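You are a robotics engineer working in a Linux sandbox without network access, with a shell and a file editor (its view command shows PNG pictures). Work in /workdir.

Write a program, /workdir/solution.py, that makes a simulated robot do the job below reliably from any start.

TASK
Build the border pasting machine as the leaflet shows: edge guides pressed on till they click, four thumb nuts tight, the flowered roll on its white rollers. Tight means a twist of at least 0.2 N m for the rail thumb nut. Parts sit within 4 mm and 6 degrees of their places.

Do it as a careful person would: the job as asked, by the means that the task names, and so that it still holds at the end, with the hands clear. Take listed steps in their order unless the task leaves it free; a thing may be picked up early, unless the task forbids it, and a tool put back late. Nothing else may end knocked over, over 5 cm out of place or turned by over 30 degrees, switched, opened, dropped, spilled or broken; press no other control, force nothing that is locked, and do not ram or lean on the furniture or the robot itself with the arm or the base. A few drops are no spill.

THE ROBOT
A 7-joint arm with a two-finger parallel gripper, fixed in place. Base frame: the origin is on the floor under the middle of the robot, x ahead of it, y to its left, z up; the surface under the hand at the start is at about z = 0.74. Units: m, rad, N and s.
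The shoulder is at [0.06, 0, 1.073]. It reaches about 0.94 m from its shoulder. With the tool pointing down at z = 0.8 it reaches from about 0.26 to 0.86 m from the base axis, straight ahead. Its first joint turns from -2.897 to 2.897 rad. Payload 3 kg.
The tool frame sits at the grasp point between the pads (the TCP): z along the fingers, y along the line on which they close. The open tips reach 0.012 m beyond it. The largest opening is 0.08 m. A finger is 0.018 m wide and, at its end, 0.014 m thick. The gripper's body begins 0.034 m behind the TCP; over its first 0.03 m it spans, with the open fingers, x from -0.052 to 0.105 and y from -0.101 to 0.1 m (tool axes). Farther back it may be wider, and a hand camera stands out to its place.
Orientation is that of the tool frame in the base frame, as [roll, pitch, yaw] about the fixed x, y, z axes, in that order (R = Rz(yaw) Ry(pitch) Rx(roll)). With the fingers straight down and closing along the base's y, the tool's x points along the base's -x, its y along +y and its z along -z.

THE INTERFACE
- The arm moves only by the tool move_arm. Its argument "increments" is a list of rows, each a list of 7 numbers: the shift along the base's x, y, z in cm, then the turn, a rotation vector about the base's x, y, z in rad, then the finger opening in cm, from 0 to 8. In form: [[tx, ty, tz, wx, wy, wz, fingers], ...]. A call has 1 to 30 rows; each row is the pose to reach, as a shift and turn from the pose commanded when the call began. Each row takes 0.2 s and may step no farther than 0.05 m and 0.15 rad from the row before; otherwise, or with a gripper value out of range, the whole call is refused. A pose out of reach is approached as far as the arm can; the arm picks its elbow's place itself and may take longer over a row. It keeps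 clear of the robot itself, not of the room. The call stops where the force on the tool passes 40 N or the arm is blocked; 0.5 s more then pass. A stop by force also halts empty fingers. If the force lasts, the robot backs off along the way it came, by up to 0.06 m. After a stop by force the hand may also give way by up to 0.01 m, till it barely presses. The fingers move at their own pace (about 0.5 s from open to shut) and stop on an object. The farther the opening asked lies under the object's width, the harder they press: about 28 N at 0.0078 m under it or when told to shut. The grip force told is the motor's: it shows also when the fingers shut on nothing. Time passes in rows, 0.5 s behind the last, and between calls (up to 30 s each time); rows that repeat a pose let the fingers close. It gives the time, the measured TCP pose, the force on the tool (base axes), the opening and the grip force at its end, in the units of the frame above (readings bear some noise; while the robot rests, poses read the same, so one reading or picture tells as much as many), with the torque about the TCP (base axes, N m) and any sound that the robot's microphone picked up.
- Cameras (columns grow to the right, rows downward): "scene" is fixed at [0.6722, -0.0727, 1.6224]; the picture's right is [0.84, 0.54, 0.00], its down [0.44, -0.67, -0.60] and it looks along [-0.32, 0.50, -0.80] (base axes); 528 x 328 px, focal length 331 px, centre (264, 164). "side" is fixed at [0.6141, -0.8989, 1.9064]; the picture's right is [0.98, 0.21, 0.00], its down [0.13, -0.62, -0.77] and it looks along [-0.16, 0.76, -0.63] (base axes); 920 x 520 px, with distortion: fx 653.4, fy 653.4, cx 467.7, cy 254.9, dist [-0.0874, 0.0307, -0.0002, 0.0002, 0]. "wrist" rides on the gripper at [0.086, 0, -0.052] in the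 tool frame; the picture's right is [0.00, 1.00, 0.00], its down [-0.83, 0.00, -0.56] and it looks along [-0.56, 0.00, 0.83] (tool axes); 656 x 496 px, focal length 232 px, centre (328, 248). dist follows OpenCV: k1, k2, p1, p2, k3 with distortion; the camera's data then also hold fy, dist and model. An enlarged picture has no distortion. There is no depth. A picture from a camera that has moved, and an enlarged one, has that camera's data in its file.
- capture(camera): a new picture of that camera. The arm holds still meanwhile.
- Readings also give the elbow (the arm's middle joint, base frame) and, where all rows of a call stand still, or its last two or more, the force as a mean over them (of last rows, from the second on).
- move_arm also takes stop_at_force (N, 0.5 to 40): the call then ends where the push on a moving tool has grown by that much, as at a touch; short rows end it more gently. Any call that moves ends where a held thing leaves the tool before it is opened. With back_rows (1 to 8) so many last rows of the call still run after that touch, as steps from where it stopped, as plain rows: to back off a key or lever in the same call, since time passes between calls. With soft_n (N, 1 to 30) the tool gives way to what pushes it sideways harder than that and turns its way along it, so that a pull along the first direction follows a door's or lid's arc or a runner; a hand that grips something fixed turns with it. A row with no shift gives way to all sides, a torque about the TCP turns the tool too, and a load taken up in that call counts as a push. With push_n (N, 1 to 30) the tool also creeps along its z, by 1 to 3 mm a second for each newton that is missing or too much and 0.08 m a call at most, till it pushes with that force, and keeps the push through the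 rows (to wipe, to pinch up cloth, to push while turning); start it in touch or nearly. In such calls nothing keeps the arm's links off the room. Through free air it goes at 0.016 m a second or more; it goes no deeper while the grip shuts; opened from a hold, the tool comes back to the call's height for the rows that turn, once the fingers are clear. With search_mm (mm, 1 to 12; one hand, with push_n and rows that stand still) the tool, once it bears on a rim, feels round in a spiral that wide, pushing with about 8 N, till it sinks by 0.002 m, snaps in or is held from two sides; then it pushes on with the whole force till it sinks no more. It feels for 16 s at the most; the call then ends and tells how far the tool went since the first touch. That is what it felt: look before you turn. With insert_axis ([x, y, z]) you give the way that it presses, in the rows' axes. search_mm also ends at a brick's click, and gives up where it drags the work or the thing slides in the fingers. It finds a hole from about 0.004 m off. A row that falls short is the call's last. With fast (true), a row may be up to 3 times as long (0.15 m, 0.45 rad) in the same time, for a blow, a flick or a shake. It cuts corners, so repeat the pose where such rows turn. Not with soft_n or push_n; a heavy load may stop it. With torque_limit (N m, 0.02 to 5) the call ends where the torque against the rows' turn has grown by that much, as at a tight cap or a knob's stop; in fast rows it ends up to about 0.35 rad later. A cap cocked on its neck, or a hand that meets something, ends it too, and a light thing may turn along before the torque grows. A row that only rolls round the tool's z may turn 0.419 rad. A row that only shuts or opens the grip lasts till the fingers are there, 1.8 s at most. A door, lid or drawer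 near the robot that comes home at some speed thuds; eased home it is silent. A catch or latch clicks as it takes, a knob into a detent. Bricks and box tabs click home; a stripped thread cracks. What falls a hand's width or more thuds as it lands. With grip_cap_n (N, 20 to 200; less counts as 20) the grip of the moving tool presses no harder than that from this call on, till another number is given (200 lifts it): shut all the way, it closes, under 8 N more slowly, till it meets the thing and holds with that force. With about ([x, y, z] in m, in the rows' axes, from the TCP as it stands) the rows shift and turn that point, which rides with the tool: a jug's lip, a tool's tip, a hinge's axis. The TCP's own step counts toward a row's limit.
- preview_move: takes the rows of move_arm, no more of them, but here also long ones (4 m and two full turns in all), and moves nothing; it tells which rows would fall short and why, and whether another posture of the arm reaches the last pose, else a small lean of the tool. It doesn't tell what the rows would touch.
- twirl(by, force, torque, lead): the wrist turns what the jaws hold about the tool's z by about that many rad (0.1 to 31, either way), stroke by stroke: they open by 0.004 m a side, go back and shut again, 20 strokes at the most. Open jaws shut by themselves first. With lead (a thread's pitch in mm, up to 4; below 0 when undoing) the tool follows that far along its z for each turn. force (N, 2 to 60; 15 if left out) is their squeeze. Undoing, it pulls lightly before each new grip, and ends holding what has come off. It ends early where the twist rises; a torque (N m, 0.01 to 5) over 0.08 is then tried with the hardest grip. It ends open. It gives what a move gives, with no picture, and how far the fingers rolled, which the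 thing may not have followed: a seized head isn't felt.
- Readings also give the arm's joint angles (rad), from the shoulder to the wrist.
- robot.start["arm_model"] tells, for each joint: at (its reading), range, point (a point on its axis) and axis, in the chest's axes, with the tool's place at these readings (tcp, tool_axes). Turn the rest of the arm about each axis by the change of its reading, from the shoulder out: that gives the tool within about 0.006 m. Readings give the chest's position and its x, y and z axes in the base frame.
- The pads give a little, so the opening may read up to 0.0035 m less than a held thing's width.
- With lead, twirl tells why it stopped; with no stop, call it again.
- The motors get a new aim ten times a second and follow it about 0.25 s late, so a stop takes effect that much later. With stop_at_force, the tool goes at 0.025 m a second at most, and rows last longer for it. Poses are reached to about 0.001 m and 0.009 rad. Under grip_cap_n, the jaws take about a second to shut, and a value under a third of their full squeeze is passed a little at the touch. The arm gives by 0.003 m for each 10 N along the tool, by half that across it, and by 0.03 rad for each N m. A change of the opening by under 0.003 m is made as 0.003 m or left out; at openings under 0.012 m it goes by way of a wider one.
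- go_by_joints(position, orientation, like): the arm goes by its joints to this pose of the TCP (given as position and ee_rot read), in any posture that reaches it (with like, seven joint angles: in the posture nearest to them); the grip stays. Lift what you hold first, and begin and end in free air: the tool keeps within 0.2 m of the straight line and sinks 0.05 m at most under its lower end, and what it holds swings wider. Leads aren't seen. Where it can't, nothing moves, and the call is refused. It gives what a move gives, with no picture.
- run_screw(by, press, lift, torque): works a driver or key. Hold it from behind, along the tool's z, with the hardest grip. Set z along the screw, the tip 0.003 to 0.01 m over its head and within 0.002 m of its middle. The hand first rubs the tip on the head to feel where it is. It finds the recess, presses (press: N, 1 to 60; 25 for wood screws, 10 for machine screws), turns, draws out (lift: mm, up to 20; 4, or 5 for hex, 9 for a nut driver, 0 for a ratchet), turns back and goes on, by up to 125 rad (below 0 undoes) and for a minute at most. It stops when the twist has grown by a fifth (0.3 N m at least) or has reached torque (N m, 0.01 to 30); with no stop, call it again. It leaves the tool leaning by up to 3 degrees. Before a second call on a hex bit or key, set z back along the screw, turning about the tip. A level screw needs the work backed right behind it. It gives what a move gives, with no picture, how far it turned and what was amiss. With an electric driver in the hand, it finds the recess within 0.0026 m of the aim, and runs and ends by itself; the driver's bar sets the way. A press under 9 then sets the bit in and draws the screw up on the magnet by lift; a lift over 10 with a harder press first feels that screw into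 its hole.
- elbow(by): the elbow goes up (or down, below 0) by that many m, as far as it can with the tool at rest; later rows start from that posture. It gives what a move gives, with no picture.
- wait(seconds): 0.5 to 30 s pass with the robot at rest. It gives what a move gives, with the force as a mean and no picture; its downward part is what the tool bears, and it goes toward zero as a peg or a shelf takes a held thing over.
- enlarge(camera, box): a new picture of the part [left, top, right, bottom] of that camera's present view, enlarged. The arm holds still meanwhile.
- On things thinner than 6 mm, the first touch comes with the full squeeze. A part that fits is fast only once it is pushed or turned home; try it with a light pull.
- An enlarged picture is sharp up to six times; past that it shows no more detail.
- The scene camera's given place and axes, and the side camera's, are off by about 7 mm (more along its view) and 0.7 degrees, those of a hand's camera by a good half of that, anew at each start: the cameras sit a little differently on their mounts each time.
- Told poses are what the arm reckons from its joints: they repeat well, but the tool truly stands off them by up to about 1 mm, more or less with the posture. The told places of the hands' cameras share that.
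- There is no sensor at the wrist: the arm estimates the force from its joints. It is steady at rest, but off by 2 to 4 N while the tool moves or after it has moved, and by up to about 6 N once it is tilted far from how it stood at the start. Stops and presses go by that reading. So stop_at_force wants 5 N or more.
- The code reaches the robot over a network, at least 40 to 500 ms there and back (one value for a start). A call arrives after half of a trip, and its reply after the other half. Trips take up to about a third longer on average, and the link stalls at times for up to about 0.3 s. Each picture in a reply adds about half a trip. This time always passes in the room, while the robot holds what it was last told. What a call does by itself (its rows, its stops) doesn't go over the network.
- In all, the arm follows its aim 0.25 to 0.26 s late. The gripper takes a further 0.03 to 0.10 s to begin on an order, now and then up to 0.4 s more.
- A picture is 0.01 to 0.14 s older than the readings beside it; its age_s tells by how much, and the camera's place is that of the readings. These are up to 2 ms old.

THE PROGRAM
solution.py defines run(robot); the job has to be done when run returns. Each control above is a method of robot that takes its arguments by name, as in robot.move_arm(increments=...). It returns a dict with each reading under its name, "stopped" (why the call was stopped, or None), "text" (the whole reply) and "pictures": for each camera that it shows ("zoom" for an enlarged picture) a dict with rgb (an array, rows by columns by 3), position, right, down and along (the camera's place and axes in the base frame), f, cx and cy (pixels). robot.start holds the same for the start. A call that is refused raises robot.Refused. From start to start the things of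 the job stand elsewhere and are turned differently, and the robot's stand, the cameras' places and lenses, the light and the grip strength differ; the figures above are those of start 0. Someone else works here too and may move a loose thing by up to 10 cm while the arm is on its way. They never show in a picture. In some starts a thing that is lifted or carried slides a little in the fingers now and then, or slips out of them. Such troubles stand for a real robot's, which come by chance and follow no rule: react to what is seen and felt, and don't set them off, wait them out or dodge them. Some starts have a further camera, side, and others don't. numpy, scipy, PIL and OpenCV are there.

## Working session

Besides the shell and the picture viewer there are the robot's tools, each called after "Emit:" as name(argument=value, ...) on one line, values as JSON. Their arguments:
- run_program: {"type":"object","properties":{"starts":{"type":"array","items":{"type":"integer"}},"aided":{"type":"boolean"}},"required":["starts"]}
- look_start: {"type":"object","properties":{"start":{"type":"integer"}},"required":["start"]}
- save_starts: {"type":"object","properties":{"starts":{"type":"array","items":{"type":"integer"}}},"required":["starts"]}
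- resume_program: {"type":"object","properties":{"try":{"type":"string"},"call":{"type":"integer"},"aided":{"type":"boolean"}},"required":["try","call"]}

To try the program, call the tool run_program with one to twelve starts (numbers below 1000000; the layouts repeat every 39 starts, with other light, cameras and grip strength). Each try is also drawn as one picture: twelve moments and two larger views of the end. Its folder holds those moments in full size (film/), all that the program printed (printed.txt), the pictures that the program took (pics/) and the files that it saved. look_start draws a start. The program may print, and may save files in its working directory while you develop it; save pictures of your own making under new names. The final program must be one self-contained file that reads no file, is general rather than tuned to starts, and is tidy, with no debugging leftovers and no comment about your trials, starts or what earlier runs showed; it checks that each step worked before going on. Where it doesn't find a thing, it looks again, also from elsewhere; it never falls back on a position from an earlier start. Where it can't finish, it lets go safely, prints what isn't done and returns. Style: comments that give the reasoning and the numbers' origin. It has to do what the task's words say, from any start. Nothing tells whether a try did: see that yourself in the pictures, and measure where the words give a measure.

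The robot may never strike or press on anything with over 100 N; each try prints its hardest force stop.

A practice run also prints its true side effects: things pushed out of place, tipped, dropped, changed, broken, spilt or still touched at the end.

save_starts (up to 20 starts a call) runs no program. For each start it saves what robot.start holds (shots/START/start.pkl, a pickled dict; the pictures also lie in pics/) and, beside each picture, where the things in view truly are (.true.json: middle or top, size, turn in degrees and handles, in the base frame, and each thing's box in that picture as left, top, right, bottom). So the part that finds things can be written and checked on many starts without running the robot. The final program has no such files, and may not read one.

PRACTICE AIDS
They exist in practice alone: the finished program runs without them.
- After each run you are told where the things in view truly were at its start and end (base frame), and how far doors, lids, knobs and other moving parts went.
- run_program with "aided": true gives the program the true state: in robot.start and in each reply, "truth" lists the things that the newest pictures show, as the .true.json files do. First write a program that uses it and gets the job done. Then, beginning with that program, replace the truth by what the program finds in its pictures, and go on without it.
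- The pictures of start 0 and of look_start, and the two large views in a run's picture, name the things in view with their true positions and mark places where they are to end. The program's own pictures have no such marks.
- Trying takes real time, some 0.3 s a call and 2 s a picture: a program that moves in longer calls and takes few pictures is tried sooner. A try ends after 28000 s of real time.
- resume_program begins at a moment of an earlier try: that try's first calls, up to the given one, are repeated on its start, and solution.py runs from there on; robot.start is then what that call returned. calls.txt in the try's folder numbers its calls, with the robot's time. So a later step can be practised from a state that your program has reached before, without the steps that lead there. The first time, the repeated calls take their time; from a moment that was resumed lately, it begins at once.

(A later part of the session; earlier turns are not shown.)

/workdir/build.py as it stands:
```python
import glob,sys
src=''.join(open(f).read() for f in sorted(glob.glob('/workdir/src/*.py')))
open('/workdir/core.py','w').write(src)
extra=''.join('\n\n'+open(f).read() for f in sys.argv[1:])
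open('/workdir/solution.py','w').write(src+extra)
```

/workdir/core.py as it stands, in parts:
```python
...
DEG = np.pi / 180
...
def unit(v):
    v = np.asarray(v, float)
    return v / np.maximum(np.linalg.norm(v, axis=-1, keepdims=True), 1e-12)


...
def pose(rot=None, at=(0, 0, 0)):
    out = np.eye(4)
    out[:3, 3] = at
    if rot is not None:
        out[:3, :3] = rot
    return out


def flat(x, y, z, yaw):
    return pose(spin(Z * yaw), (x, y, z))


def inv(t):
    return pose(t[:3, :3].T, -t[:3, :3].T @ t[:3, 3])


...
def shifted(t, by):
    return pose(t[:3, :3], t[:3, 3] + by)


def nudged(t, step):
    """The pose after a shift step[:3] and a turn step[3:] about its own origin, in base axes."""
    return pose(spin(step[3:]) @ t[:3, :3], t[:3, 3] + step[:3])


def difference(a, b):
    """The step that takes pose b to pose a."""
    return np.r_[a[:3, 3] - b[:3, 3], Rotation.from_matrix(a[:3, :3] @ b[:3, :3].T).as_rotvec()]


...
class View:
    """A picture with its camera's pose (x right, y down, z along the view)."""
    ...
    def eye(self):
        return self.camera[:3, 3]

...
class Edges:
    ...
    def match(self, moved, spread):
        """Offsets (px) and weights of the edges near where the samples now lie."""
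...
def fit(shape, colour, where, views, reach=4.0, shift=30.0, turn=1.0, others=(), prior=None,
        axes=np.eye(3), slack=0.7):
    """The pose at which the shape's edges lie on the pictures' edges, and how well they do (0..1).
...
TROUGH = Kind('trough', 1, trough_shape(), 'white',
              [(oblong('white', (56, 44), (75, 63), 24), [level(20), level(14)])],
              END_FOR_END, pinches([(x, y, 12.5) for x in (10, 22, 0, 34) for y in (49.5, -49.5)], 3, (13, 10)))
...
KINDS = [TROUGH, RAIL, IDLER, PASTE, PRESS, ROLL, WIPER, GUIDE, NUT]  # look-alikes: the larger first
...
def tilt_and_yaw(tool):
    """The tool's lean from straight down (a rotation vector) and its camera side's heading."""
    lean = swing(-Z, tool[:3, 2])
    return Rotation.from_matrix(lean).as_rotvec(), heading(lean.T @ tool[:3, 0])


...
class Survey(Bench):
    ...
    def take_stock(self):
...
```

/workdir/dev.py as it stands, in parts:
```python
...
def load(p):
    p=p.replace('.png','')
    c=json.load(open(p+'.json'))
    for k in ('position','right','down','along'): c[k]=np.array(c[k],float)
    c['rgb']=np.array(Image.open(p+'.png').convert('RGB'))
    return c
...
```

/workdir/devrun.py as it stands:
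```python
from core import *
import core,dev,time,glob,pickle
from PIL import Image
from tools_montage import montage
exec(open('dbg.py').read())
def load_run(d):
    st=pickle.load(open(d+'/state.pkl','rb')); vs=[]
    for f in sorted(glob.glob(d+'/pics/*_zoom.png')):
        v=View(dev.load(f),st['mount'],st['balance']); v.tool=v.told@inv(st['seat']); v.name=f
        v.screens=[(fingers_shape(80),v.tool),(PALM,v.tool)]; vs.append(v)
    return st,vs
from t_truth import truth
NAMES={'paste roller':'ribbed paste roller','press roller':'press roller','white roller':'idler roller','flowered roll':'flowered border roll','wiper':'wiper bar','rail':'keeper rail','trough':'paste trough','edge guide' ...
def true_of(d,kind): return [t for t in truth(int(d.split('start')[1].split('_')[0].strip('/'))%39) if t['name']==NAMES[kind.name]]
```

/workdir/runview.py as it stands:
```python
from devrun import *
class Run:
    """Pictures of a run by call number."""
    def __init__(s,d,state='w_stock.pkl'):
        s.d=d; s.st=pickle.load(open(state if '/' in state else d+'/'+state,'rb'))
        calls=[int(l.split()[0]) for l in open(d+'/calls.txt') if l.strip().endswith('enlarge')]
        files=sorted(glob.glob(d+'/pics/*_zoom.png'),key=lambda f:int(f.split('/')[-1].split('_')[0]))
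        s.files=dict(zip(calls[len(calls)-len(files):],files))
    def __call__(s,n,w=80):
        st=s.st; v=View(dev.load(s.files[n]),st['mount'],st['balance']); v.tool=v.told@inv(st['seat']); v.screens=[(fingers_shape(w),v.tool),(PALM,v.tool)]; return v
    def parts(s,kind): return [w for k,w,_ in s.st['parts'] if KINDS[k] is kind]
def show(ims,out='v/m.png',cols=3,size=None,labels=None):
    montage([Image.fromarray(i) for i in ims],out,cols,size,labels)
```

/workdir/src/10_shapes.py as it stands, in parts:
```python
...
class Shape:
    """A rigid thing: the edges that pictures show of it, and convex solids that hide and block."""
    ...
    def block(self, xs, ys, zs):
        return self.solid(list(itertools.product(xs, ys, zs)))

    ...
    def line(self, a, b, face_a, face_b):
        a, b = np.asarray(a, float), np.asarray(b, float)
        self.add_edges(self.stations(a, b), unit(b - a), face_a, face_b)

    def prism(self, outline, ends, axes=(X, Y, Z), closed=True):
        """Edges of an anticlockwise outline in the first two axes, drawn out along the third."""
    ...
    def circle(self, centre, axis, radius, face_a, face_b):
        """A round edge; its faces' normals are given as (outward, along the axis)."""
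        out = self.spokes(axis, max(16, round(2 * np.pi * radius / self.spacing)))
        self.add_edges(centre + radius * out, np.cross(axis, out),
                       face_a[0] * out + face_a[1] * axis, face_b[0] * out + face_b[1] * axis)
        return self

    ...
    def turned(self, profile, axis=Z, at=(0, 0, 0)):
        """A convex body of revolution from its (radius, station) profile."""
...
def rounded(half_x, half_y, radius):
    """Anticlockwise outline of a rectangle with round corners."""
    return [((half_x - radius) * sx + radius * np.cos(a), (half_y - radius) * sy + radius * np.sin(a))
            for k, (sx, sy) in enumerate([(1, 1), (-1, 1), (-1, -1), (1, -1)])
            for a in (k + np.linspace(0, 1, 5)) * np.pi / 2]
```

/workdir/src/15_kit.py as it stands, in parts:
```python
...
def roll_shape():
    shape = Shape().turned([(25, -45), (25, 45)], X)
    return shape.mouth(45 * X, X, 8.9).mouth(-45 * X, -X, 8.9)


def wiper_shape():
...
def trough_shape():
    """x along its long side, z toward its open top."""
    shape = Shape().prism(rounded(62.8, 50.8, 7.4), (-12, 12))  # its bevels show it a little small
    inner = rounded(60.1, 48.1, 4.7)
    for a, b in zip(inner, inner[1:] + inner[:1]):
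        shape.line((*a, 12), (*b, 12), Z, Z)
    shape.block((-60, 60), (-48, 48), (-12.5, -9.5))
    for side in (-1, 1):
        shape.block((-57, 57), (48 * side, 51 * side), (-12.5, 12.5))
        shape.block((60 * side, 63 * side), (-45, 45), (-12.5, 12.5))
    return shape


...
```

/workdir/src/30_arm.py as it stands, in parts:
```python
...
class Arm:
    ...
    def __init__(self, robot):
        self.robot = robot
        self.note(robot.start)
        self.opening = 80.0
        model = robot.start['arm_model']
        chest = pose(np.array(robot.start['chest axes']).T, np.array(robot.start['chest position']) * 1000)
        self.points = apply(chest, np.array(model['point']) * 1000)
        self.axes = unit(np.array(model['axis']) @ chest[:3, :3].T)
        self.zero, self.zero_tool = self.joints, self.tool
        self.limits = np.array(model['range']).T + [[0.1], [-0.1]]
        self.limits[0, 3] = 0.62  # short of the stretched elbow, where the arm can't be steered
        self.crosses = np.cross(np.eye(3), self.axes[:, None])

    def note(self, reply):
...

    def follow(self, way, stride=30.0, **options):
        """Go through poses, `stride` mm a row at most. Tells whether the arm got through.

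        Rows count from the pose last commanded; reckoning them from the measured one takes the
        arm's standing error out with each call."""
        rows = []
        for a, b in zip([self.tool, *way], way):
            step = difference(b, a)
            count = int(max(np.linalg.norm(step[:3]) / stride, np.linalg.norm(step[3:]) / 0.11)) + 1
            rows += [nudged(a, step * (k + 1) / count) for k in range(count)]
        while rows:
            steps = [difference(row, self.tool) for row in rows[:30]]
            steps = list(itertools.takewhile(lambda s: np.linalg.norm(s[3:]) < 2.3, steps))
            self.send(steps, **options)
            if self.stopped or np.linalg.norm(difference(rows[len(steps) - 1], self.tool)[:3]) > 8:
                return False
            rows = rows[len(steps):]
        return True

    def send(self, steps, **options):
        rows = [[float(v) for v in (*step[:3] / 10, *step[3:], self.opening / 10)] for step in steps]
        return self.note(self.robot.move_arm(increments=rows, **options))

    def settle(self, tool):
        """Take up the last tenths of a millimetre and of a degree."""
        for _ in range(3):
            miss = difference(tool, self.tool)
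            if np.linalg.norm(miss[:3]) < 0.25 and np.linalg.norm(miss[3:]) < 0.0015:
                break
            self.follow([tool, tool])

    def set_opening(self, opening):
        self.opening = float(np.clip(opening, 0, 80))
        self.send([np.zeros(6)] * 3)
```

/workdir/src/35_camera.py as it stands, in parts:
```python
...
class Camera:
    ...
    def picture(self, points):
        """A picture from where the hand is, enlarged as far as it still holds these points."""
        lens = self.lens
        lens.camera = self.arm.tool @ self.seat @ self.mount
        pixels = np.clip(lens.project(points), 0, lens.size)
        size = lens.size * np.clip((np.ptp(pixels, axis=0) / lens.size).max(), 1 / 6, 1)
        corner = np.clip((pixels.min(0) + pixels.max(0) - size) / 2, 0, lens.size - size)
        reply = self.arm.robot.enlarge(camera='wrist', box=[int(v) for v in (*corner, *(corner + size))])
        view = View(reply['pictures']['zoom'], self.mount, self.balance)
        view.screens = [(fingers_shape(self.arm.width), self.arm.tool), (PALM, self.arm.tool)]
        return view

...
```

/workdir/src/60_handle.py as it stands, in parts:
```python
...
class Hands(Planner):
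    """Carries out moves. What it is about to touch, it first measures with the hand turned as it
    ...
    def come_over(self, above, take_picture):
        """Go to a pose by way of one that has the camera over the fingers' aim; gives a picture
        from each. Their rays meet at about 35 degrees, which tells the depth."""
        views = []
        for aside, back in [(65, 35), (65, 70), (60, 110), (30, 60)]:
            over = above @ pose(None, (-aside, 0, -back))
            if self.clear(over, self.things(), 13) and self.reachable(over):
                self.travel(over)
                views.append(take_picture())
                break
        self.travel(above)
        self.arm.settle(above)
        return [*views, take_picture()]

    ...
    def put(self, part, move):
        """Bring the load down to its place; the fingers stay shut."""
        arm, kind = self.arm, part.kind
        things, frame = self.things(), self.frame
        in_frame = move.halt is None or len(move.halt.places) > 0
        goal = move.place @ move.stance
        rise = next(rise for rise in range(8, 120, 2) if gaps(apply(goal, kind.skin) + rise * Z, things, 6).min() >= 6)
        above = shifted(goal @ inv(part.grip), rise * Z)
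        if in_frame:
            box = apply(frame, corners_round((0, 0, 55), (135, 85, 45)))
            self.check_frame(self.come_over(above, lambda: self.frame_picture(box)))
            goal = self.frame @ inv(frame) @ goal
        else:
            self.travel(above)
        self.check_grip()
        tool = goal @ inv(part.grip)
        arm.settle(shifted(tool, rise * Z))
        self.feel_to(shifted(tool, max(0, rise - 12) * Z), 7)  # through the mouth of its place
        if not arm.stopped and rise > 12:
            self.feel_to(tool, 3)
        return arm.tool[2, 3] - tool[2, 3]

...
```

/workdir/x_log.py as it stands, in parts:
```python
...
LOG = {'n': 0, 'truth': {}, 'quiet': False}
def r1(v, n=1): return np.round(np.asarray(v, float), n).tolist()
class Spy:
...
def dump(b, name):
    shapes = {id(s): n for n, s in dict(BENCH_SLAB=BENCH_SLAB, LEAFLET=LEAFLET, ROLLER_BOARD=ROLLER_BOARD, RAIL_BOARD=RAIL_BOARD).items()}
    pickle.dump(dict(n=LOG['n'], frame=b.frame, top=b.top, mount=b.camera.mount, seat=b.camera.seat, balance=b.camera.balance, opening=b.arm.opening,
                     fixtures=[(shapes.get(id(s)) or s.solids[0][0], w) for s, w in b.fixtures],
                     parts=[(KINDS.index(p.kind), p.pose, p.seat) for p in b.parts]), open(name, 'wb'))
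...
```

View /workdir/v/m.png

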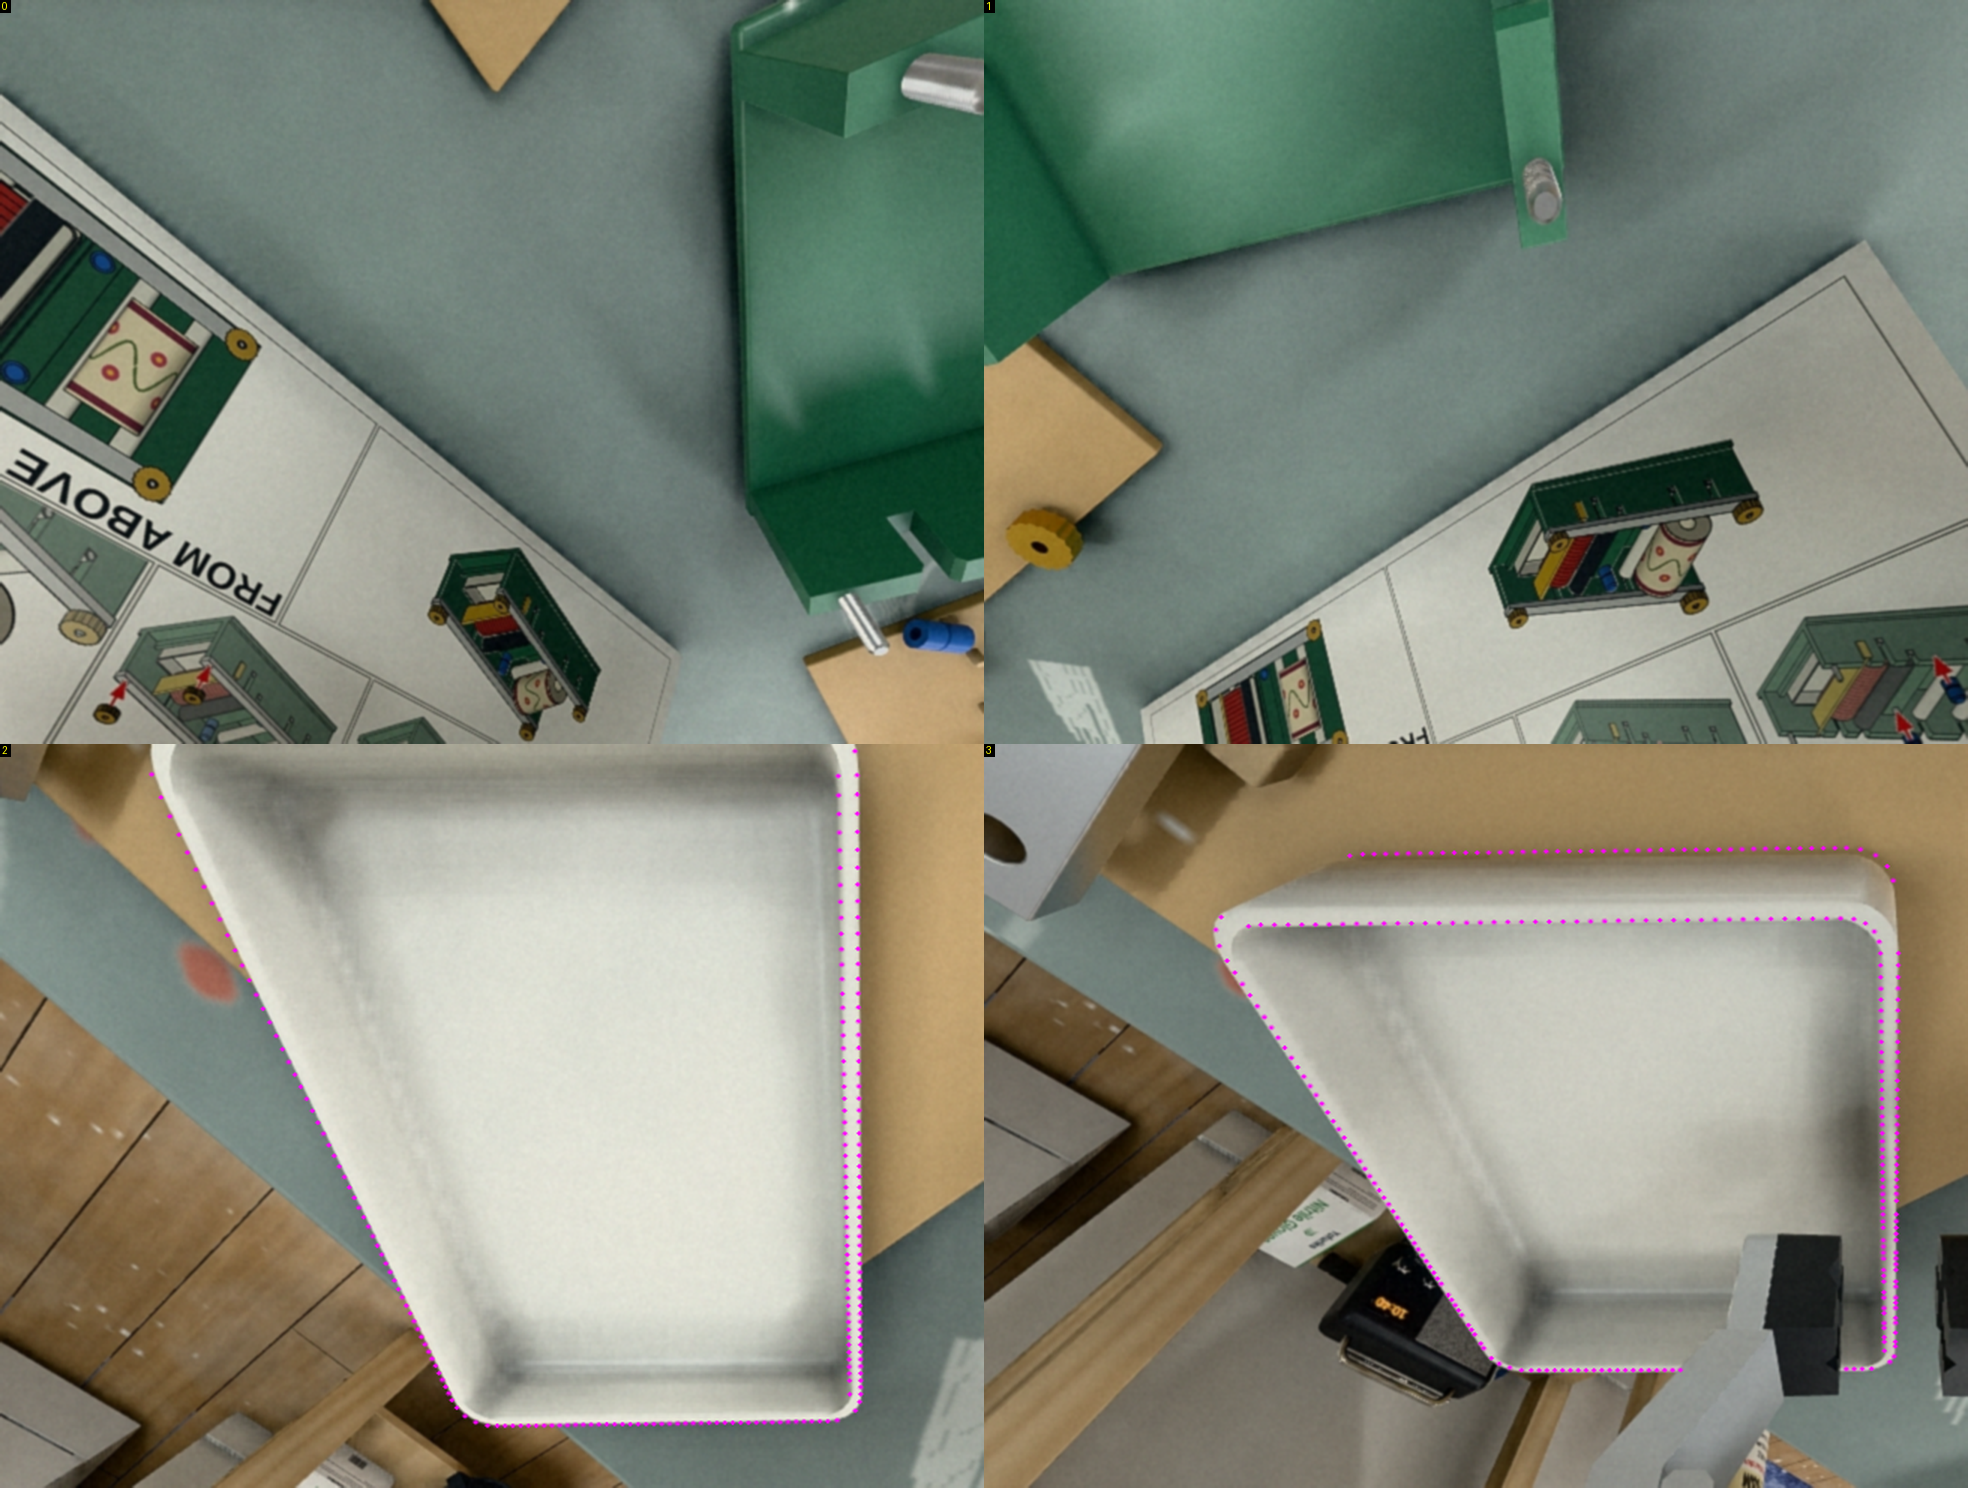

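```bash
cd /workdir && cat > t_a.py <<'E'
from runview import *
R=Run('runs/010_start0')
def trough(hx,hy,wall,rad,z=12.3):
    shape=Shape(keen=False)
    for ring,sign in ((rounded(hx,hy,rad),-1),(rounded(hx-wall,hy-wall,rad-wall),1)):
      for a,b in zip(ring,ring[1:]+ring[:1]): shape.line((*a,z),(*b,z),Z,sign*unit(np.cross(Z,(*np.subtract(b,a),0))))
    shape.block((-60,60),(-48,48),(-12.5,-9.5))
    for side in (-1,1):
        shape.block((-57,57),(48.4*side,50.6*side),(-11,12)); shape.block((60.4*side,62.6*side),(-45,45),(-11,12))
    return shape
vs=[R(40),R(42),R(101,15),R(106,15)]; w0=flat(628,282,760.5,13*DEG)
for hx,wall in itertools.product((62.6,62.8,63.0),(2.3,2.6,2.9)):
    sh=trough(hx,hx-12,wall,7.4); out=''
    for vv in (vs,vs[:2],vs[2:],vs[2:3],vs[3:]):
        w,q=fit(sh,'white',w0,vv,4,slack=.15); out+=' | %.2f %s %s'%(q,(w[:3,3]-w0[:3,3]).round(1),Rotation.from_matrix(w[:3,:3]).as_euler('xyz',True).round(1)[:2])
    print(hx,wall,out)
sh=trough(62.8,50.8,2.6,7.4)
for n in (111,119):
    v=R(n,2.4); g=v.tool@inv(TROUGH.grips[2*2*7].tool)
    for gi in (14,28,42):
        w,q=fit(sh,'white',v.tool@inv(TROUGH.grips[gi].tool),[v],5,slack=.01); t=inv(w)@v.tool
        if q>.6: print(n,gi,round(q,2),t[:3,3].round(1),(difference(t,TROUGH.grips[gi].tool)[3:]/DEG).round(2))
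for k,w,_ in R.st['parts']: print(KINDS[k].name,w[:3,3].round(),w[2,:3].round(2))
E
python t_a.py
```

```text
62.6 2.3  | 0.92 [0.8 0.3 0.1] [ 0.  -0.4] | 0.95 [1.5 0.3 0.1] [ 0.2 -0.3] | 0.84 [-0.   0.4  0.2] [ 0.  -0.4] | 0.78 [-0.2  0.4 -0.1] [ 0.2 -0.6] | 0.92 [0.1 0.4 0.5] [-0.  -0.4]
62.6 2.6  | 0.96 [0.5 0.3 0.3] [ 0.1 -0.5] | 0.95 [1.2 0.2 0.3] [ 0.3 -0.4] | 0.94 [-0.2  0.4  0.3] [ 0.1 -0.5] | 0.94 [-0.3  0.5 -0. ] [ 0.2 -0.6] | 0.92 [-0.2  0.3  0.6] [ 0.1 -0.5]
62.6 2.9  | 0.89 [0.2 0.3 0.4] [ 0.  -0.5] | 0.88 [0.9 0.1 0.4] [ 0.4 -0.6] | 0.93 [-0.4  0.4  0.3] [ 0.1 -0.6] | 0.94 [-0.3  0.6  0. ] [ 0.1 -0.5] | 0.88 [-0.5  0.3  0.6] [ 0.  -0.6]
62.8 2.3  | 0.91 [ 1.   0.3 -0.3] [-0.  -0.4] | 0.95 [ 1.7  0.4 -0.4] [ 0.2 -0.3] | 0.83 [ 0.3  0.3 -0.2] [ 0.  -0.4] | 0.76 [ 0.   0.3 -0.6] [ 0.2 -0.5] | 0.92 [0.5 0.3 0.2] [ 0.  -0.4]
62.8 2.6  | 0.96 [ 0.8  0.3 -0.2] [ 0.1 -0.5] | 0.95 [ 1.4  0.3 -0.2] [ 0.2 -0.4] | 0.94 [ 0.1  0.3 -0.1] [ 0.1 -0.5] | 0.94 [-0.1  0.3 -0.5] [ 0.2 -0.5] | 0.92 [0.2 0.2 0.3] [ 0.1 -0.5]
62.8 2.9  | 0.95 [ 0.5  0.3 -0. ] [ 0.1 -0.5] | 0.94 [1.1 0.2 0. ] [ 0.3 -0.5] | 0.93 [-0.1  0.3 -0. ] [ 0.1 -0.6] | 0.94 [-0.1  0.4 -0.4] [ 0.1 -0.5] | 0.89 [-0.1  0.2  0.3] [ 0.1 -0.6]
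63.0 2.3  | 0.96 [ 1.3  0.3 -0.7] [-0.1 -0.4] | 0.95 [ 2.   0.5 -0.9] [ 0.1 -0.2] | 0.83 [ 0.6  0.2 -0.6] [ 0.  -0.4] | 0.75 [ 0.2  0.1 -1. ] [ 0.2 -0.5] | 0.91 [ 0.8  0.2 -0.1] [ 0.  -0.4]
63.0 2.6  | 0.96 [ 1.1  0.3 -0.6] [ 0.  -0.4] | 0.95 [ 1.7  0.4 -0.6] [ 0.2 -0.3] | 0.94 [ 0.4  0.1 -0.5] [ 0.1 -0.5] | 0.95 [ 0.1  0.2 -1. ] [ 0.2 -0.5] | 0.91 [ 0.6  0.1 -0.1] [ 0.1 -0.5]
63.0 2.9  | 0.95 [ 0.8  0.3 -0.4] [ 0.1 -0.5] | 0.94 [ 1.4  0.3 -0.4] [ 0.2 -0.4] | 0.94 [ 0.2  0.2 -0.4] [ 0.1 -0.6] | 0.94 [ 0.1  0.3 -0.9] [ 0.1 -0.5] | 0.89 [0.3 0.1 0. ] [ 0.1 -0.6]
111 14 0.91 [  8.3 -49.3  14.4] [ 0.26 -1.29  0.05]
119 14 0.81 [  8.3 -49.4  14.2] [ 0.75 -1.3   0.03]
trough [628. 282. 765.] [-0. -0.  1.]
rail [467. 233. 752.] [ 0.   -0.09  1.  ]
rail [496. 607. 743.] [-0.06 -0.6   0.8 ]
white roller [ 72. 656. 762.] [-0. -0.  1.]
white roller [102. 622. 762.] [-0.  0.  1.]
paste roller [  1. 735. 776.] [0. 0. 1.]
press roller [ 40. 692. 764.] [-0. -0.  1.]
wiper [134. 586. 764.] [-0.   -0.01  1.  ]
edge guide [250. 657. 755.] [-1.    0.   -0.02]
edge guide [143. 545. 751.] [-0.95 -0.   -0.32]
thumb nut [407. 213. 755.] [0.   0.01 1.  ]
thumb nut [551. 420. 755.] [-0.01  0.    1.  ]
thumb nut [449. 157. 755.] [0.   0.01 1.  ]
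thumb nut [510. 108. 755.] [-0.    0.02  1.  ]
```

```bash
cd /workdir && python - <<'E'
def sub(p,a,b):
    s=open(p).read(); assert s.count(a)==1,(p,a,s.count(a)); open(p,'w').write(s.replace(a,b))
sub('src/15_kit.py','''    shape = Shape().turned([(25, -45), (25, 45)], X)
''','''    shape = Shape().turned([(25, -45), (25, 45)], X)
    for x in (-42.3, -35.8, 35.8, 42.3):  # the edges of its dark bands
        shape.circle(x * X, X, 25, (1, 0), (1, 0))
''')
sub('src/15_kit.py','''    """x along its long side, z toward its open top."""
    shape = Shape().prism(rounded(62.8, 50.8, 7.4), (-12, 12))  # its bevels show it a little small
    inner = rounded(60.1, 48.1, 4.7)
    for a, b in zip(inner, inner[1:] + inner[:1]):
        shape.line((*a, 12), (*b, 12), Z, Z)
''','''    """x along its long side, z toward its open top. Only its rim shows well, and that, being
    bevelled, a little small."""
    shape = Shape(keen=False)
    for ring, side in [(rounded(62.6, 50.6, 7.4), -1), (rounded(59.95, 47.95, 4.75), 1)]:
        ring = np.c_[ring, np.full(len(ring), 12.3)]
        for a, b in zip(ring, np.roll(ring, -1, axis=0)):
            shape.line(a, b, Z, side * unit(np.cross(Z, b - a)))
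''')
s=open('src/30_arm.py').read()
a=s.index('    def follow(self')
s=s[:a]+'''    def follow(self, way, stride=30.0, **options):
        """Go through poses, `stride` mm a row at most. Tells whether the arm got through."""
        rows = []
        for a, b in zip([self.aim, *way], way):
            step = difference(b, a)
            count = int(max(np.linalg.norm(step[:3]) / stride, np.linalg.norm(step[3:]) / 0.11)) + 1
            rows += [nudged(a, step * (k + 1) / count) for k in range(count)]
        while rows:
            # A turn is given from the call's start, so a call keeps well under a half turn.
            now = list(itertools.takewhile(lambda row: np.linalg.norm(difference(row, self.aim)[3:]) < 2.3, rows[:30]))
            if not self.send(now, **options):
                return False
            rows = rows[len(now):]
        return True

    def send(self, rows, **options):
        steps = [difference(row, self.aim) for row in rows]
        self.note(self.robot.move_arm(increments=[
            [float(v) for v in (*step[:3] / 10, *step[3:], self.opening / 10)] for step in steps], **options))
        through = not self.stopped and np.linalg.norm(difference(rows[-1], self.tool)[:3]) < 10
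        self.aim = rows[-1] if through and 'push_n' not in options else self.tool
        return through

    def rest(self, reply):
        """Take the readings of the resting, free arm. Its joints stick, so that it stands off the
        commanded pose by up to 0.7 mm either way; only a larger gap shows that the aim is off."""
        self.note(reply)
        gap, sticking = difference(self.tool, self.aim), np.repeat([0.7, 0.004], 3)
        self.aim = nudged(self.aim, gap - 0.8 * np.clip(gap, -sticking, sticking))

    def set_opening(self, opening):
        self.opening = float(np.clip(opening, 0, 80))
        self.send([self.aim] * 3)
'''
s=s.replace('''        self.opening = 80.0
''','''        self.aim, self.opening = self.tool, 80.0  # what was commanded last; rows count from it
''')
open('src/30_arm.py','w').write(s)
sub('src/35_camera.py','''        view = View(reply''','''        self.arm.rest(reply)
        view = View(reply''')
sub('src/60_handle.py','''        self.arm.settle(above)
''','')
sub('src/60_handle.py','''        arm.settle(shifted(tool, rise * Z))
''','''        arm.follow([shifted(tool, rise * Z)] * 2)
''')
E
cat > x_try.py <<'E'
def run(robot):
    b = Hands(Spy(robot)); arm = b.arm
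    rest = arm.rest
    def spy_rest(reply):
        was = arm.tool; aim = arm.aim; rest(reply)
        print('pic', LOG['n'], 'moved', r1(difference(arm.tool, was) * np.repeat([1, 1000], 3)), 'off aim', r1(difference(arm.tool, aim) * np.repeat([1, 1000], 3)), 'q3 %.2f' % arm.joints[2])
    arm.rest = spy_rest
    b.take_stock(); dump(b, 'w_stock.pkl')
    print('stock', LOG['n'], [p.kind.name[:5] for p in b.parts], len(b.fixtures), difference(b.camera.mount, np.eye(4)).round(4))
    for p in b.parts: print(p.kind.name, r1(p.pose[:3, 3]), r1(p.pose[2, :3], 2))
    print(robot.elbow(by=0.3)['text'])
E
python build.py x_log.py x_try.py
```

```text
(no output)
```

Emit:
run_program(starts=[0])

```text
start 0: the program crashed; ended at 5 s after 2 calls; force stops 0; side effects: none; picture: runs/012_start0/film.png
truly, at the start (base frame, m): pasting machine frame middle [0.293, 0.471, 0.789], turned -155.0 degrees; ribbed paste roller middle [0.001, 0.736, 0.776], turned -48.0 degrees; press roller middle [0.039, 0.692, 0.764], turned -48.0 degrees; idler roller middle [0.071, 0.657, 0.762], turned -48.0 degrees; idler roller middle [0.102, 0.622, 0.762], turned -48.0 degrees; wiper bar middle [0.134, 0.586, 0.764], turned -48.0 degrees; flowered border roll middle [0.134, 0.804, 0.773], turned -48.0 degrees; paste trough middle [0.628, 0.282, 0.76], turned 103.0 degrees; keeper rail middle [0.462, 0.23, 0.76], turned -42.0 degrees; keeper rail middle [0.491, 0.262, 0.76], turned -42.0 degrees; edge guide middle [0.25, 0.658, 0.755], turned 175.0 degrees; edge guide middle [0.143, 0.546, 0.751], turned 0.0 degrees; rail thumb nut middle [0.551, 0.42, 0.755], turned 40.0 degrees; rail thumb nut middle [0.407, 0.213, 0.755], turned -42.0 degrees; rail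 thumb nut middle [0.449, 0.156, 0.755], turned 101.0 degrees; rail thumb nut middle [0.509, 0.107, 0.755], turned 117.0 degrees
truly, at the end (base frame, m): pasting machine frame middle [0.293, 0.471, 0.789], turned -155.0 degrees; ribbed paste roller middle [0.001, 0.736, 0.776], turned -48.0 degrees; press roller middle [0.039, 0.692, 0.764], turned -48.0 degrees; idler roller middle [0.071, 0.657, 0.762], turned -48.0 degrees; idler roller middle [0.102, 0.622, 0.762], turned -48.0 degrees; wiper bar middle [0.134, 0.586, 0.764], turned -48.0 degrees; flowered border roll middle [0.134, 0.804, 0.773], turned -48.0 degrees; paste trough middle [0.628, 0.282, 0.76], turned 103.0 degrees; keeper rail middle [0.462, 0.23, 0.76], turned -42.0 degrees; keeper rail middle [0.491, 0.262, 0.76], turned -42.0 degrees; edge guide middle [0.25, 0.658, 0.755], turned 175.0 degrees; edge guide middle [0.143, 0.546, 0.751], turned 0.0 degrees; rail thumb nut middle [0.551, 0.42, 0.755], turned 40.0 degrees; rail thumb nut middle [0.407, 0.213, 0.755], turned -42.0 degrees; rail thumb nut middle [0.449, 0.156, 0.755], turned 101.0 degrees; rail thumb nut middle [0.509, 0.107, 0.755], turned 117.0 degrees
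Traceback (most recent call last):
  File "solution.py", line 1699, in run
    b.take_stock(); dump(b, 'w_stock.pkl')
    ~~~~~~~~~~~~^^
  File "solution.py", line 1335, in take_stock
    guess, view = self.find_frame()
                  ~~~~~~~~~~~~~~~^^
  File "solution.py", line 1302, in find_frame
    view = self.overview(*place[:2])
  File "solution.py", line 1194, in overview
    return self.view(np.array([x, y, BENCH]), [430], (230, 290, 0))
           ~~~~~~~~~^^^^^^^^^^^^^^^^^^^^^^^^^^^^^^^^^^^^^^^^^^^^^^^
  File "solution.py", line 1190, in view
    return self.camera.picture(corners_round(target, half, facing))
           ~~~~~~~~~~~~~~~~~~~^^^^^^^^^^^^^^^^^^^^^^^^^^^^^^^^^^^^^
  File "solution.py", line 1035, in picture
    self.arm.rest(reply)
    ~~~~~~~~~~~~~^^^^^^^
  File "solution.py", line 1696, in spy_rest
    was = arm.tool; aim = arm.aim; rest(reply)
                                   ~~~~^^^^^^^
  File "solution.py", line 996, in rest
    self.note(reply)
    ~~~~~~~~~^^^^^^^
  File "solution.py", line 915, in note
    self.tool = pose(Rotation.from_euler('xyz', reply['ee_rot']).as_matrix(),
                                                ~~~~~^^^^^^^^^^
KeyError: 'ee_rot'
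```

```bash
cd /workdir && python - <<'E'
def sub(p,a,b):
    s=open(p).read(); assert s.count(a)==1,(p,a,s.count(a)); open(p,'w').write(s.replace(a,b))
sub('src/30_arm.py','''    def rest(self, reply):
        """Take the readings of the resting, free arm. Its joints stick, so that it stands off the
        commanded pose by up to 0.7 mm either way; only a larger gap shows that the aim is off."""
        self.note(reply)
''','''    def rests_at(self, tool):
        """Note where the free arm has come to rest. Its joints stick, so that it stands off the
        commanded pose by up to 0.7 mm either way; only a larger gap shows that the aim is off."""
        self.tool = tool
''')
sub('src/35_camera.py','''        self.arm.rest(reply)
''','')
sub('src/35_camera.py','''        view.screens = [(fingers_shape''','''        self.arm.rests_at(view.told @ inv(self.seat))
        view.screens = [(fingers_shape''')
E
cat > sub.py <<'E'
def sub(p,a,b):
    p=p if '/' in p or p.endswith('.py') else __import__('glob').glob(f'/workdir/src/{p}*')[0]
    s=open(p).read(); assert s.count(a)==1,(p,a,s.count(a)); open(p,'w').write(s.replace(a,b))
E
sed -i 's/rest = arm.rest/rest = arm.rests_at/; s/arm.rest = /arm.rests_at = /' x_try.py && python build.py x_log.py x_try.py
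```

```text
(no output)
```

Emit:
run_program(starts=[0])

```text
start 0: the program ran to its end; ended at 230 s after 91 calls; force stops 0; side effects: none; picture: runs/013_start0/film.png
truly, at the start (base frame, m): pasting machine frame middle [0.293, 0.471, 0.789], turned -155.0 degrees; ribbed paste roller middle [0.001, 0.736, 0.776], turned -48.0 degrees; press roller middle [0.039, 0.692, 0.764], turned -48.0 degrees; idler roller middle [0.071, 0.657, 0.762], turned -48.0 degrees; idler roller middle [0.102, 0.622, 0.762], turned -48.0 degrees; wiper bar middle [0.134, 0.586, 0.764], turned -48.0 degrees; flowered border roll middle [0.134, 0.804, 0.773], turned -48.0 degrees; paste trough middle [0.628, 0.282, 0.76], turned 103.0 degrees; keeper rail middle [0.462, 0.23, 0.76], turned -42.0 degrees; keeper rail middle [0.491, 0.262, 0.76], turned -42.0 degrees; edge guide middle [0.25, 0.658, 0.755], turned 175.0 degrees; edge guide middle [0.143, 0.546, 0.751], turned 0.0 degrees; rail thumb nut middle [0.551, 0.42, 0.755], turned 40.0 degrees; rail thumb nut middle [0.407, 0.213, 0.755], turned -42.0 degrees; rail thumb nut middle [0.449, 0.156, 0.755], turned 101.0 degrees; rail thumb nut middle [0.509, 0.107, 0.755], turned 117.0 degrees
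truly, at the end (base frame, m): pasting machine frame middle [0.293, 0.471, 0.789], turned -155.0 degrees; ribbed paste roller middle [0.001, 0.736, 0.776], turned -48.0 degrees; press roller middle [0.039, 0.692, 0.764], turned -48.0 degrees; idler roller middle [0.071, 0.657, 0.762], turned -48.0 degrees; idler roller middle [0.102, 0.622, 0.762], turned -48.0 degrees; wiper bar middle [0.134, 0.586, 0.764], turned -48.0 degrees; flowered border roll middle [0.134, 0.804, 0.773], turned -48.0 degrees; paste trough middle [0.628, 0.282, 0.76], turned 103.0 degrees; keeper rail middle [0.462, 0.23, 0.76], turned -42.0 degrees; keeper rail middle [0.491, 0.262, 0.76], turned -42.0 degrees; edge guide middle [0.25, 0.658, 0.755], turned 175.0 degrees; edge guide middle [0.143, 0.546, 0.751], turned 0.0 degrees; rail thumb nut middle [0.551, 0.42, 0.755], turned 40.0 degrees; rail thumb nut middle [0.407, 0.213, 0.755], turned -42.0 degrees; rail thumb nut middle [0.449, 0.156, 0.755], turned 101.0 degrees; rail thumb nut middle [0.509, 0.107, 0.755], turned 117.0 degrees
, -1.1, -0.3, -0.1, -0.5, -1.8] off aim [-0.8, -0.2, -0.2, 5.2, 2.0, -4.6] q3 -0.70
pic 78 moved [2.7, -0.9, -0.5, -0.0, -0.5, -0.3] off aim [1.6, -0.3, -0.0, 4.5, -1.5, 1.5] q3 -0.25
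   fit recognise white pic78 n=2 q=0.90 d=[-0.0, 0.0, -0.0] r=[-0.4, -0.3, 0.0]
pic 80 moved [2.5, -0.9, -0.6, 1.4, -0.2, -0.1] off aim [0.4, -0.1, -0.1, -0.6, -3.9, -3.2] q3 -0.22
pic 82 moved [0.5, -0.8, -0.4, 0.1, -0.5, -0.1] off aim [-0.7, 0.2, 0.1, -2.4, -0.4, 2.1] q3 -0.64
   fit recognise white pic82 n=2 q=0.94 d=[0.0, -0.0, 0.0] r=[3.1, 2.7, -0.0]
pic 84 moved [0.8, -1.0, -0.5, 0.2, -0.7, -1.3] off aim [-1.5, -0.1, -0.2, 2.5, 2.0, -0.7] q3 -0.54
pic 86 moved [2.5, -1.3, -0.2, 0.1, -1.7, -1.6] off aim [1.6, -0.2, 0.0, 0.6, 0.8, -2.7] q3 -0.06
   fit recognise black pic86 n=2 q=0.92 d=[0.0, -0.0, 0.0] r=[-2.6, -2.3, -0.0]
pic 88 moved [2.7, -0.8, -0.4, 0.6, -1.8, -1.3] off aim [1.1, -0.4, 0.1, -1.8, 0.8, 1.9] q3 -0.04
pic 90 moved [1.0, -1.0, -0.2, 0.8, -0.1, 0.1] off aim [-1.3, 0.3, 0.1, 3.0, -2.3, 1.6] q3 -0.48
   fit recognise red pic90 n=2 q=0.91 d=[0.0, 0.0, -0.0] r=[-1.6, -1.4, -0.0]
stock 90 ['troug', 'rail', 'rail', 'white', 'white', 'paste', 'press', 'flowe', 'wiper', 'edge ', 'edge ', 'thumb', 'thumb', 'thumb', 'thumb'] 5 [-1.4596e+00 -2.0316e+00 -2.0933e+00 -6.5000e-03 -8.9000e-03  5.0000e-04]
trough [628.8, 282.1, 761.2] [-0.0, -0.0, 1.0]
rail [467.0, 232.6, 752.6] [0.01, -0.08, 1.0]
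rail [495.7, 264.9, 752.0] [0.02, -0.07, 1.0]
white roller [72.2, 655.8, 762.3] [-0.0, -0.0, 1.0]
white roller [102.8, 621.3, 762.3] [-0.0, -0.0, 1.0]
paste roller [2.1, 734.9, 776.4] [0.0, 0.0, 1.0]
press roller [40.4, 691.5, 764.1] [-0.0, 0.0, 1.0]
flowered roll [135.1, 803.0, 773.7] [-0.0, -0.0, 1.0]
wiper [134.6, 585.8, 764.3] [-0.0, 0.02, -1.0]
edge guide [250.6, 657.0, 755.3] [-1.0, -0.0, -0.02]
edge guide [144.3, 544.5, 750.7] [-0.95, -0.0, -0.32]
thumb nut [551.9, 419.5, 754.6] [-0.0, -0.01, 1.0]
thumb nut [407.0, 212.1, 755.2] [0.01, -0.0, 1.0]
thumb nut [449.0, 155.6, 754.8] [-0.01, 0.0, 1.0]
thumb nut [509.8, 107.0, 754.9] [-0.0, 0.01, 1.0]
time: 230.4
position: [-0.0192, 0.7107, 0.9287]
ee_rot: [3.14, 0.223, -2.188]
contact_force: [0.6, -0.8, 1.8]
moment: [-0.13, 0.22, -0.07]
gripper_width: 0.0799
finger_force: 0.1
joint angles: [2.016, 0.614, -0.361, 1.66, 0.072, 0.738, 0.731]
elbow: [-0.0188, 0.2339, 1.2869]
out of reach, approached as far as the arm can: row 1
chest position: [0.0001, 0.0001, 1.0731]
chest axes: [[1.0, 0.0, 0.0], [0.0, 1.0, 0.0], [0.0, 0.0, 1.0]]
```

```bash
cd /workdir && cat > t_a.py <<'E'
from runview import *
import re
R=Run('runs/013_start0'); rows=[]
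for l in open('runs/013_start0/printed.txt'):
    m=re.match(r'pic (\d+) moved (\[.*?\]) off',l)
    if m:
        n=int(m[1]); d=np.array(eval(m[2]))/np.repeat([1,1000],3); v=R(n); was=nudged(v.tool,-d); s=inv(was)@v.told
        rows.append((n,was,v.told)); print(n,was[:3,3].round(),'yaw %4d'%(tilt_and_yaw(was)[1]/DEG),'seat',s[:3,3].round(1),'moved',(d*np.repeat([1,1000],3)).round(1))
A=np.vstack([np.c_[w[:3,:3],np.eye(3)] for n,w,c in rows]); b=np.hstack([c[:3,3]-w[:3,3] for n,w,c in rows])
x,*_=np.linalg.lstsq(A,b,rcond=None); print(x.round(2),(A@x-b).reshape(-1,3).std(0))
S=pickle.load(open('shots/0/start.pkl','rb')); print(S['position'],S['ee_rot'],{k:v for k,v in S['pictures']['wrist'].items() if k!='rgb'})
E
python t_a.py
```

```text
2 [ 276.  450. 1094.] yaw -115 seat [ 85.5  -1.5 -51.9] moved [ 1.1 -1.1 -0.   0.2  0.3 -0.6]
4 [ 119.  396. 1093.] yaw  -98 seat [ 86.3  -1.5 -51.8] moved [ 1.4 -1.5 -0.   0.2 -0.4 -1.4]
6 [ -91.  508. 1093.] yaw  -73 seat [ 86.9  -1.6 -51.6] moved [ 2.  -1.4 -0.1  1.3 -0.4  0.6]
8 [   7.  722. 1093.] yaw  -85 seat [ 86.5  -1.8 -51.9] moved [ 1.8 -1.3  0.2  0.8  0.4  0. ]
10 [ 220.  613. 1094.] yaw -104 seat [ 86.   -1.6 -51.8] moved [ 1.3 -1.4 -0.1 -0.2 -1.2  0. ]
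12 [ 442.  505. 1094.] yaw -127 seat [ 85.4  -1.5 -52.2] moved [ 1.  -1.1  0.3  1.3 -0.3 -0.8]
14 [ 660.  403. 1094.] yaw -146 seat [ 85.1  -1.  -51.9] moved [ 0.5 -0.8  0.   1.  -1.1 -0.1]
16 [ 551.  193. 1093.] yaw -158 seat [ 85.   -0.5 -52. ] moved [ 0.2 -0.4  0.1  0.9 -0.6 -0. ]
18 [ 335.  291. 1094.] yaw -133 seat [ 84.9  -0.9 -51.9] moved [ 0.7 -0.7 -0.2 -0.9  0.8 -1.3]
20 [259. 489. 961.] yaw  154 seat [ 85.2   0.7 -51.5] moved [ 0.3  0.7 -0.4  0.3 -1.5 -0.2]
22 [309. 514. 958.] yaw -115 seat [ 85.6  -1.3 -51.6] moved [ 1.  -1.1 -0.1  1.1 -0.2 -2. ]
24 [352. 443. 950.] yaw  -25 seat [ 87.8  -0.5 -52.3] moved [ 2.8 -0.6 -0.8  0.  -1.  -1.7]
26 [282. 462. 964.] yaw   64 seat [ 87.2   1.4 -51.6] moved [ 2.2  1.4 -0.1 -0.6 -0.3 -0.8]
29 [ 186.  263. 1093.] yaw -116 seat [ 85.6  -1.5 -52.1] moved [ 1.1 -1.2  0.2  0.1 -1.2  0.1]
30 [ 187.  262. 1094.] yaw -116 seat [ 85.  -0. -52.] moved [-0.  0. -0.  0.  0.  0.]
32 [511. 111. 856.] yaw -126 seat [ 85.6  -1.1 -51.6] moved [ 0.7 -1.1 -0.5  0.1 -0.8 -1.4]
34 [512. 107. 857.] yaw  153 seat [ 84.9   0.8 -51.5] moved [ 0.5  0.7 -0.6  1.9  0.5 -0.4]
36 [452. 156. 856.] yaw  161 seat [ 85.    0.4 -51.4] moved [ 0.3  0.4 -0.6  1.1 -0.6 -0.5]
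38 [450. 160. 856.] yaw -118 seat [ 85.7  -1.2 -51.4] moved [ 0.9 -1.1 -0.6  0.6 -1.4 -1.1]
40 [614. 253. 913.] yaw -113 seat [ 85.6  -1.6 -51.7] moved [ 1.3 -1.1 -0.4 -0.7 -1.  -0.4]
42 [596. 291. 913.] yaw  166 seat [ 84.8   0.5 -51.3] moved [ 0.5  0.4 -0.6  1.8 -1.2 -1.2]
44 [405. 242. 948.] yaw  169 seat [ 85.    0.2 -51.3] moved [ 0.2  0.1 -0.6  1.4 -1.5 -1.2]
46 [443. 176. 948.] yaw -110 seat [ 85.7  -1.4 -51.7] moved [ 1.2 -1.1 -0.4 -0.  -0.6 -0.9]
48 [473. 207. 948.] yaw -108 seat [ 85.9  -1.5 -51.6] moved [ 1.2 -1.2 -0.5  0.6 -0.4 -1.1]
50 [433. 273. 948.] yaw  171 seat [ 85.1   0.1 -51.3] moved [ 0.1  0.2 -0.7  2.   0.1  0.2]
52 [410. 213. 855.] yaw  171 seat [ 84.9   0.2 -51.6] moved [ 0.2  0.2 -0.4  2.   0.6 -0.6]
54 [408. 217. 855.] yaw -108 seat [ 85.8  -1.9 -51.9] moved [ 1.5 -1.3 -0.3 -0.9 -0.3  0. ]
56 [552. 423. 855.] yaw  -99 seat [ 85.9  -1.8 -51.6] moved [ 1.7 -1.1 -0.5  0.9 -0.5 -1.4]
58 [555. 421. 855.] yaw -179 seat [ 85.   -0.  -51.3] moved [ 0.2 -0.  -0.6  1.  -0.6 -0.4]
60 [254. 661. 852.] yaw -146 seat [ 85.5  -0.5 -51.8] moved [-0.  -0.7 -0.3  0.1 -0.4 -0.9]
62 [249. 662. 853.] yaw  -66 seat [ 86.8  -1.3 -52.1] moved [ 2.  -1.1 -0.4 -0.8 -0.2 -1.8]
64 [139. 551. 848.] yaw  -58 seat [ 87.2  -1.2 -52.2] moved [ 2.3 -1.2 -0.4  0.  -1.  -1.3]
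66 [144. 550. 848.] yaw -138 seat [ 85.2  -1.2 -51.7] moved [ 0.7 -1.  -0.4 -0.6 -0.4 -0.4]
68 [111. 566. 914.] yaw -137 seat [ 85.4  -1.1 -51.6] moved [ 0.5 -0.9 -0.4  1.   0.   0.6]
70 [151. 561. 914.] yaw  -56 seat [ 87.4  -1.3 -52.1] moved [ 2.5 -1.2 -0.5  0.6 -1.1 -1.1]
72 [144. 790. 906.] yaw  -55 seat [ 87.2  -1.7 -51.7] moved [ 2.5 -0.8 -0.8  0.8 -1.3  0.5]
74 [120. 792. 906.] yaw -135 seat [ 85.5  -1.  -51.6] moved [ 0.5 -1.  -0.5  0.9  0.2 -1.6]
76 [ 81. 603. 908.] yaw -134 seat [ 85.3  -1.2 -51.7] moved [ 0.8 -1.1 -0.3 -0.1 -0.5 -1.8]
78 [119. 600. 908.] yaw  -53 seat [ 87.4  -1.7 -52.1] moved [ 2.7 -0.9 -0.5 -0.  -0.5 -0.3]
80 [ 89. 635. 910.] yaw  -51 seat [ 87.4  -1.4 -51.8] moved [ 2.5 -0.9 -0.6  1.4 -0.2 -0.1]
82 [ 52. 636. 910.] yaw -130 seat [ 85.4  -0.9 -51.6] moved [ 0.5 -0.8 -0.4  0.1 -0.5 -0.1]
84 [ 20. 671. 912.] yaw -128 seat [ 85.4  -1.2 -51.5] moved [ 0.8 -1.  -0.5  0.2 -0.7 -1.3]
86 [ 60. 672. 912.] yaw  -48 seat [ 87.6  -0.9 -52.5] moved [ 2.5 -1.3 -0.2  0.1 -1.7 -1.6]
88 [ 24. 713. 928.] yaw  -45 seat [ 87.4  -1.2 -52.2] moved [ 2.7 -0.8 -0.4  0.6 -1.8 -1.3]
90 [-19. 711. 928.] yaw -125 seat [ 85.3  -1.5 -51.8] moved [ 1.  -1.  -0.2  0.8 -0.1  0.1]
[ 8.638e+01 -1.000e-02 -5.208e+01  1.570e+00  6.000e-02 -2.700e-01] [0.21520398 0.22321226 0.16199715]
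[0.1223, 0.4864, 1.0742] [-3.142, 0.0, -3.14] {'position': array([0.0373, 0.4862, 1.1262]), 'right': array([-1.9e-03,  1.0e+00,  4.0e-04]), 'down': array([0.8268, 0.0013, 0.5626]), 'along': array([ 0.5626,  0.0013, -0.8268]), 'f': 232.2, 'cx': 328.0, 'cy': 248.0, 'age_s': 0.088}
```

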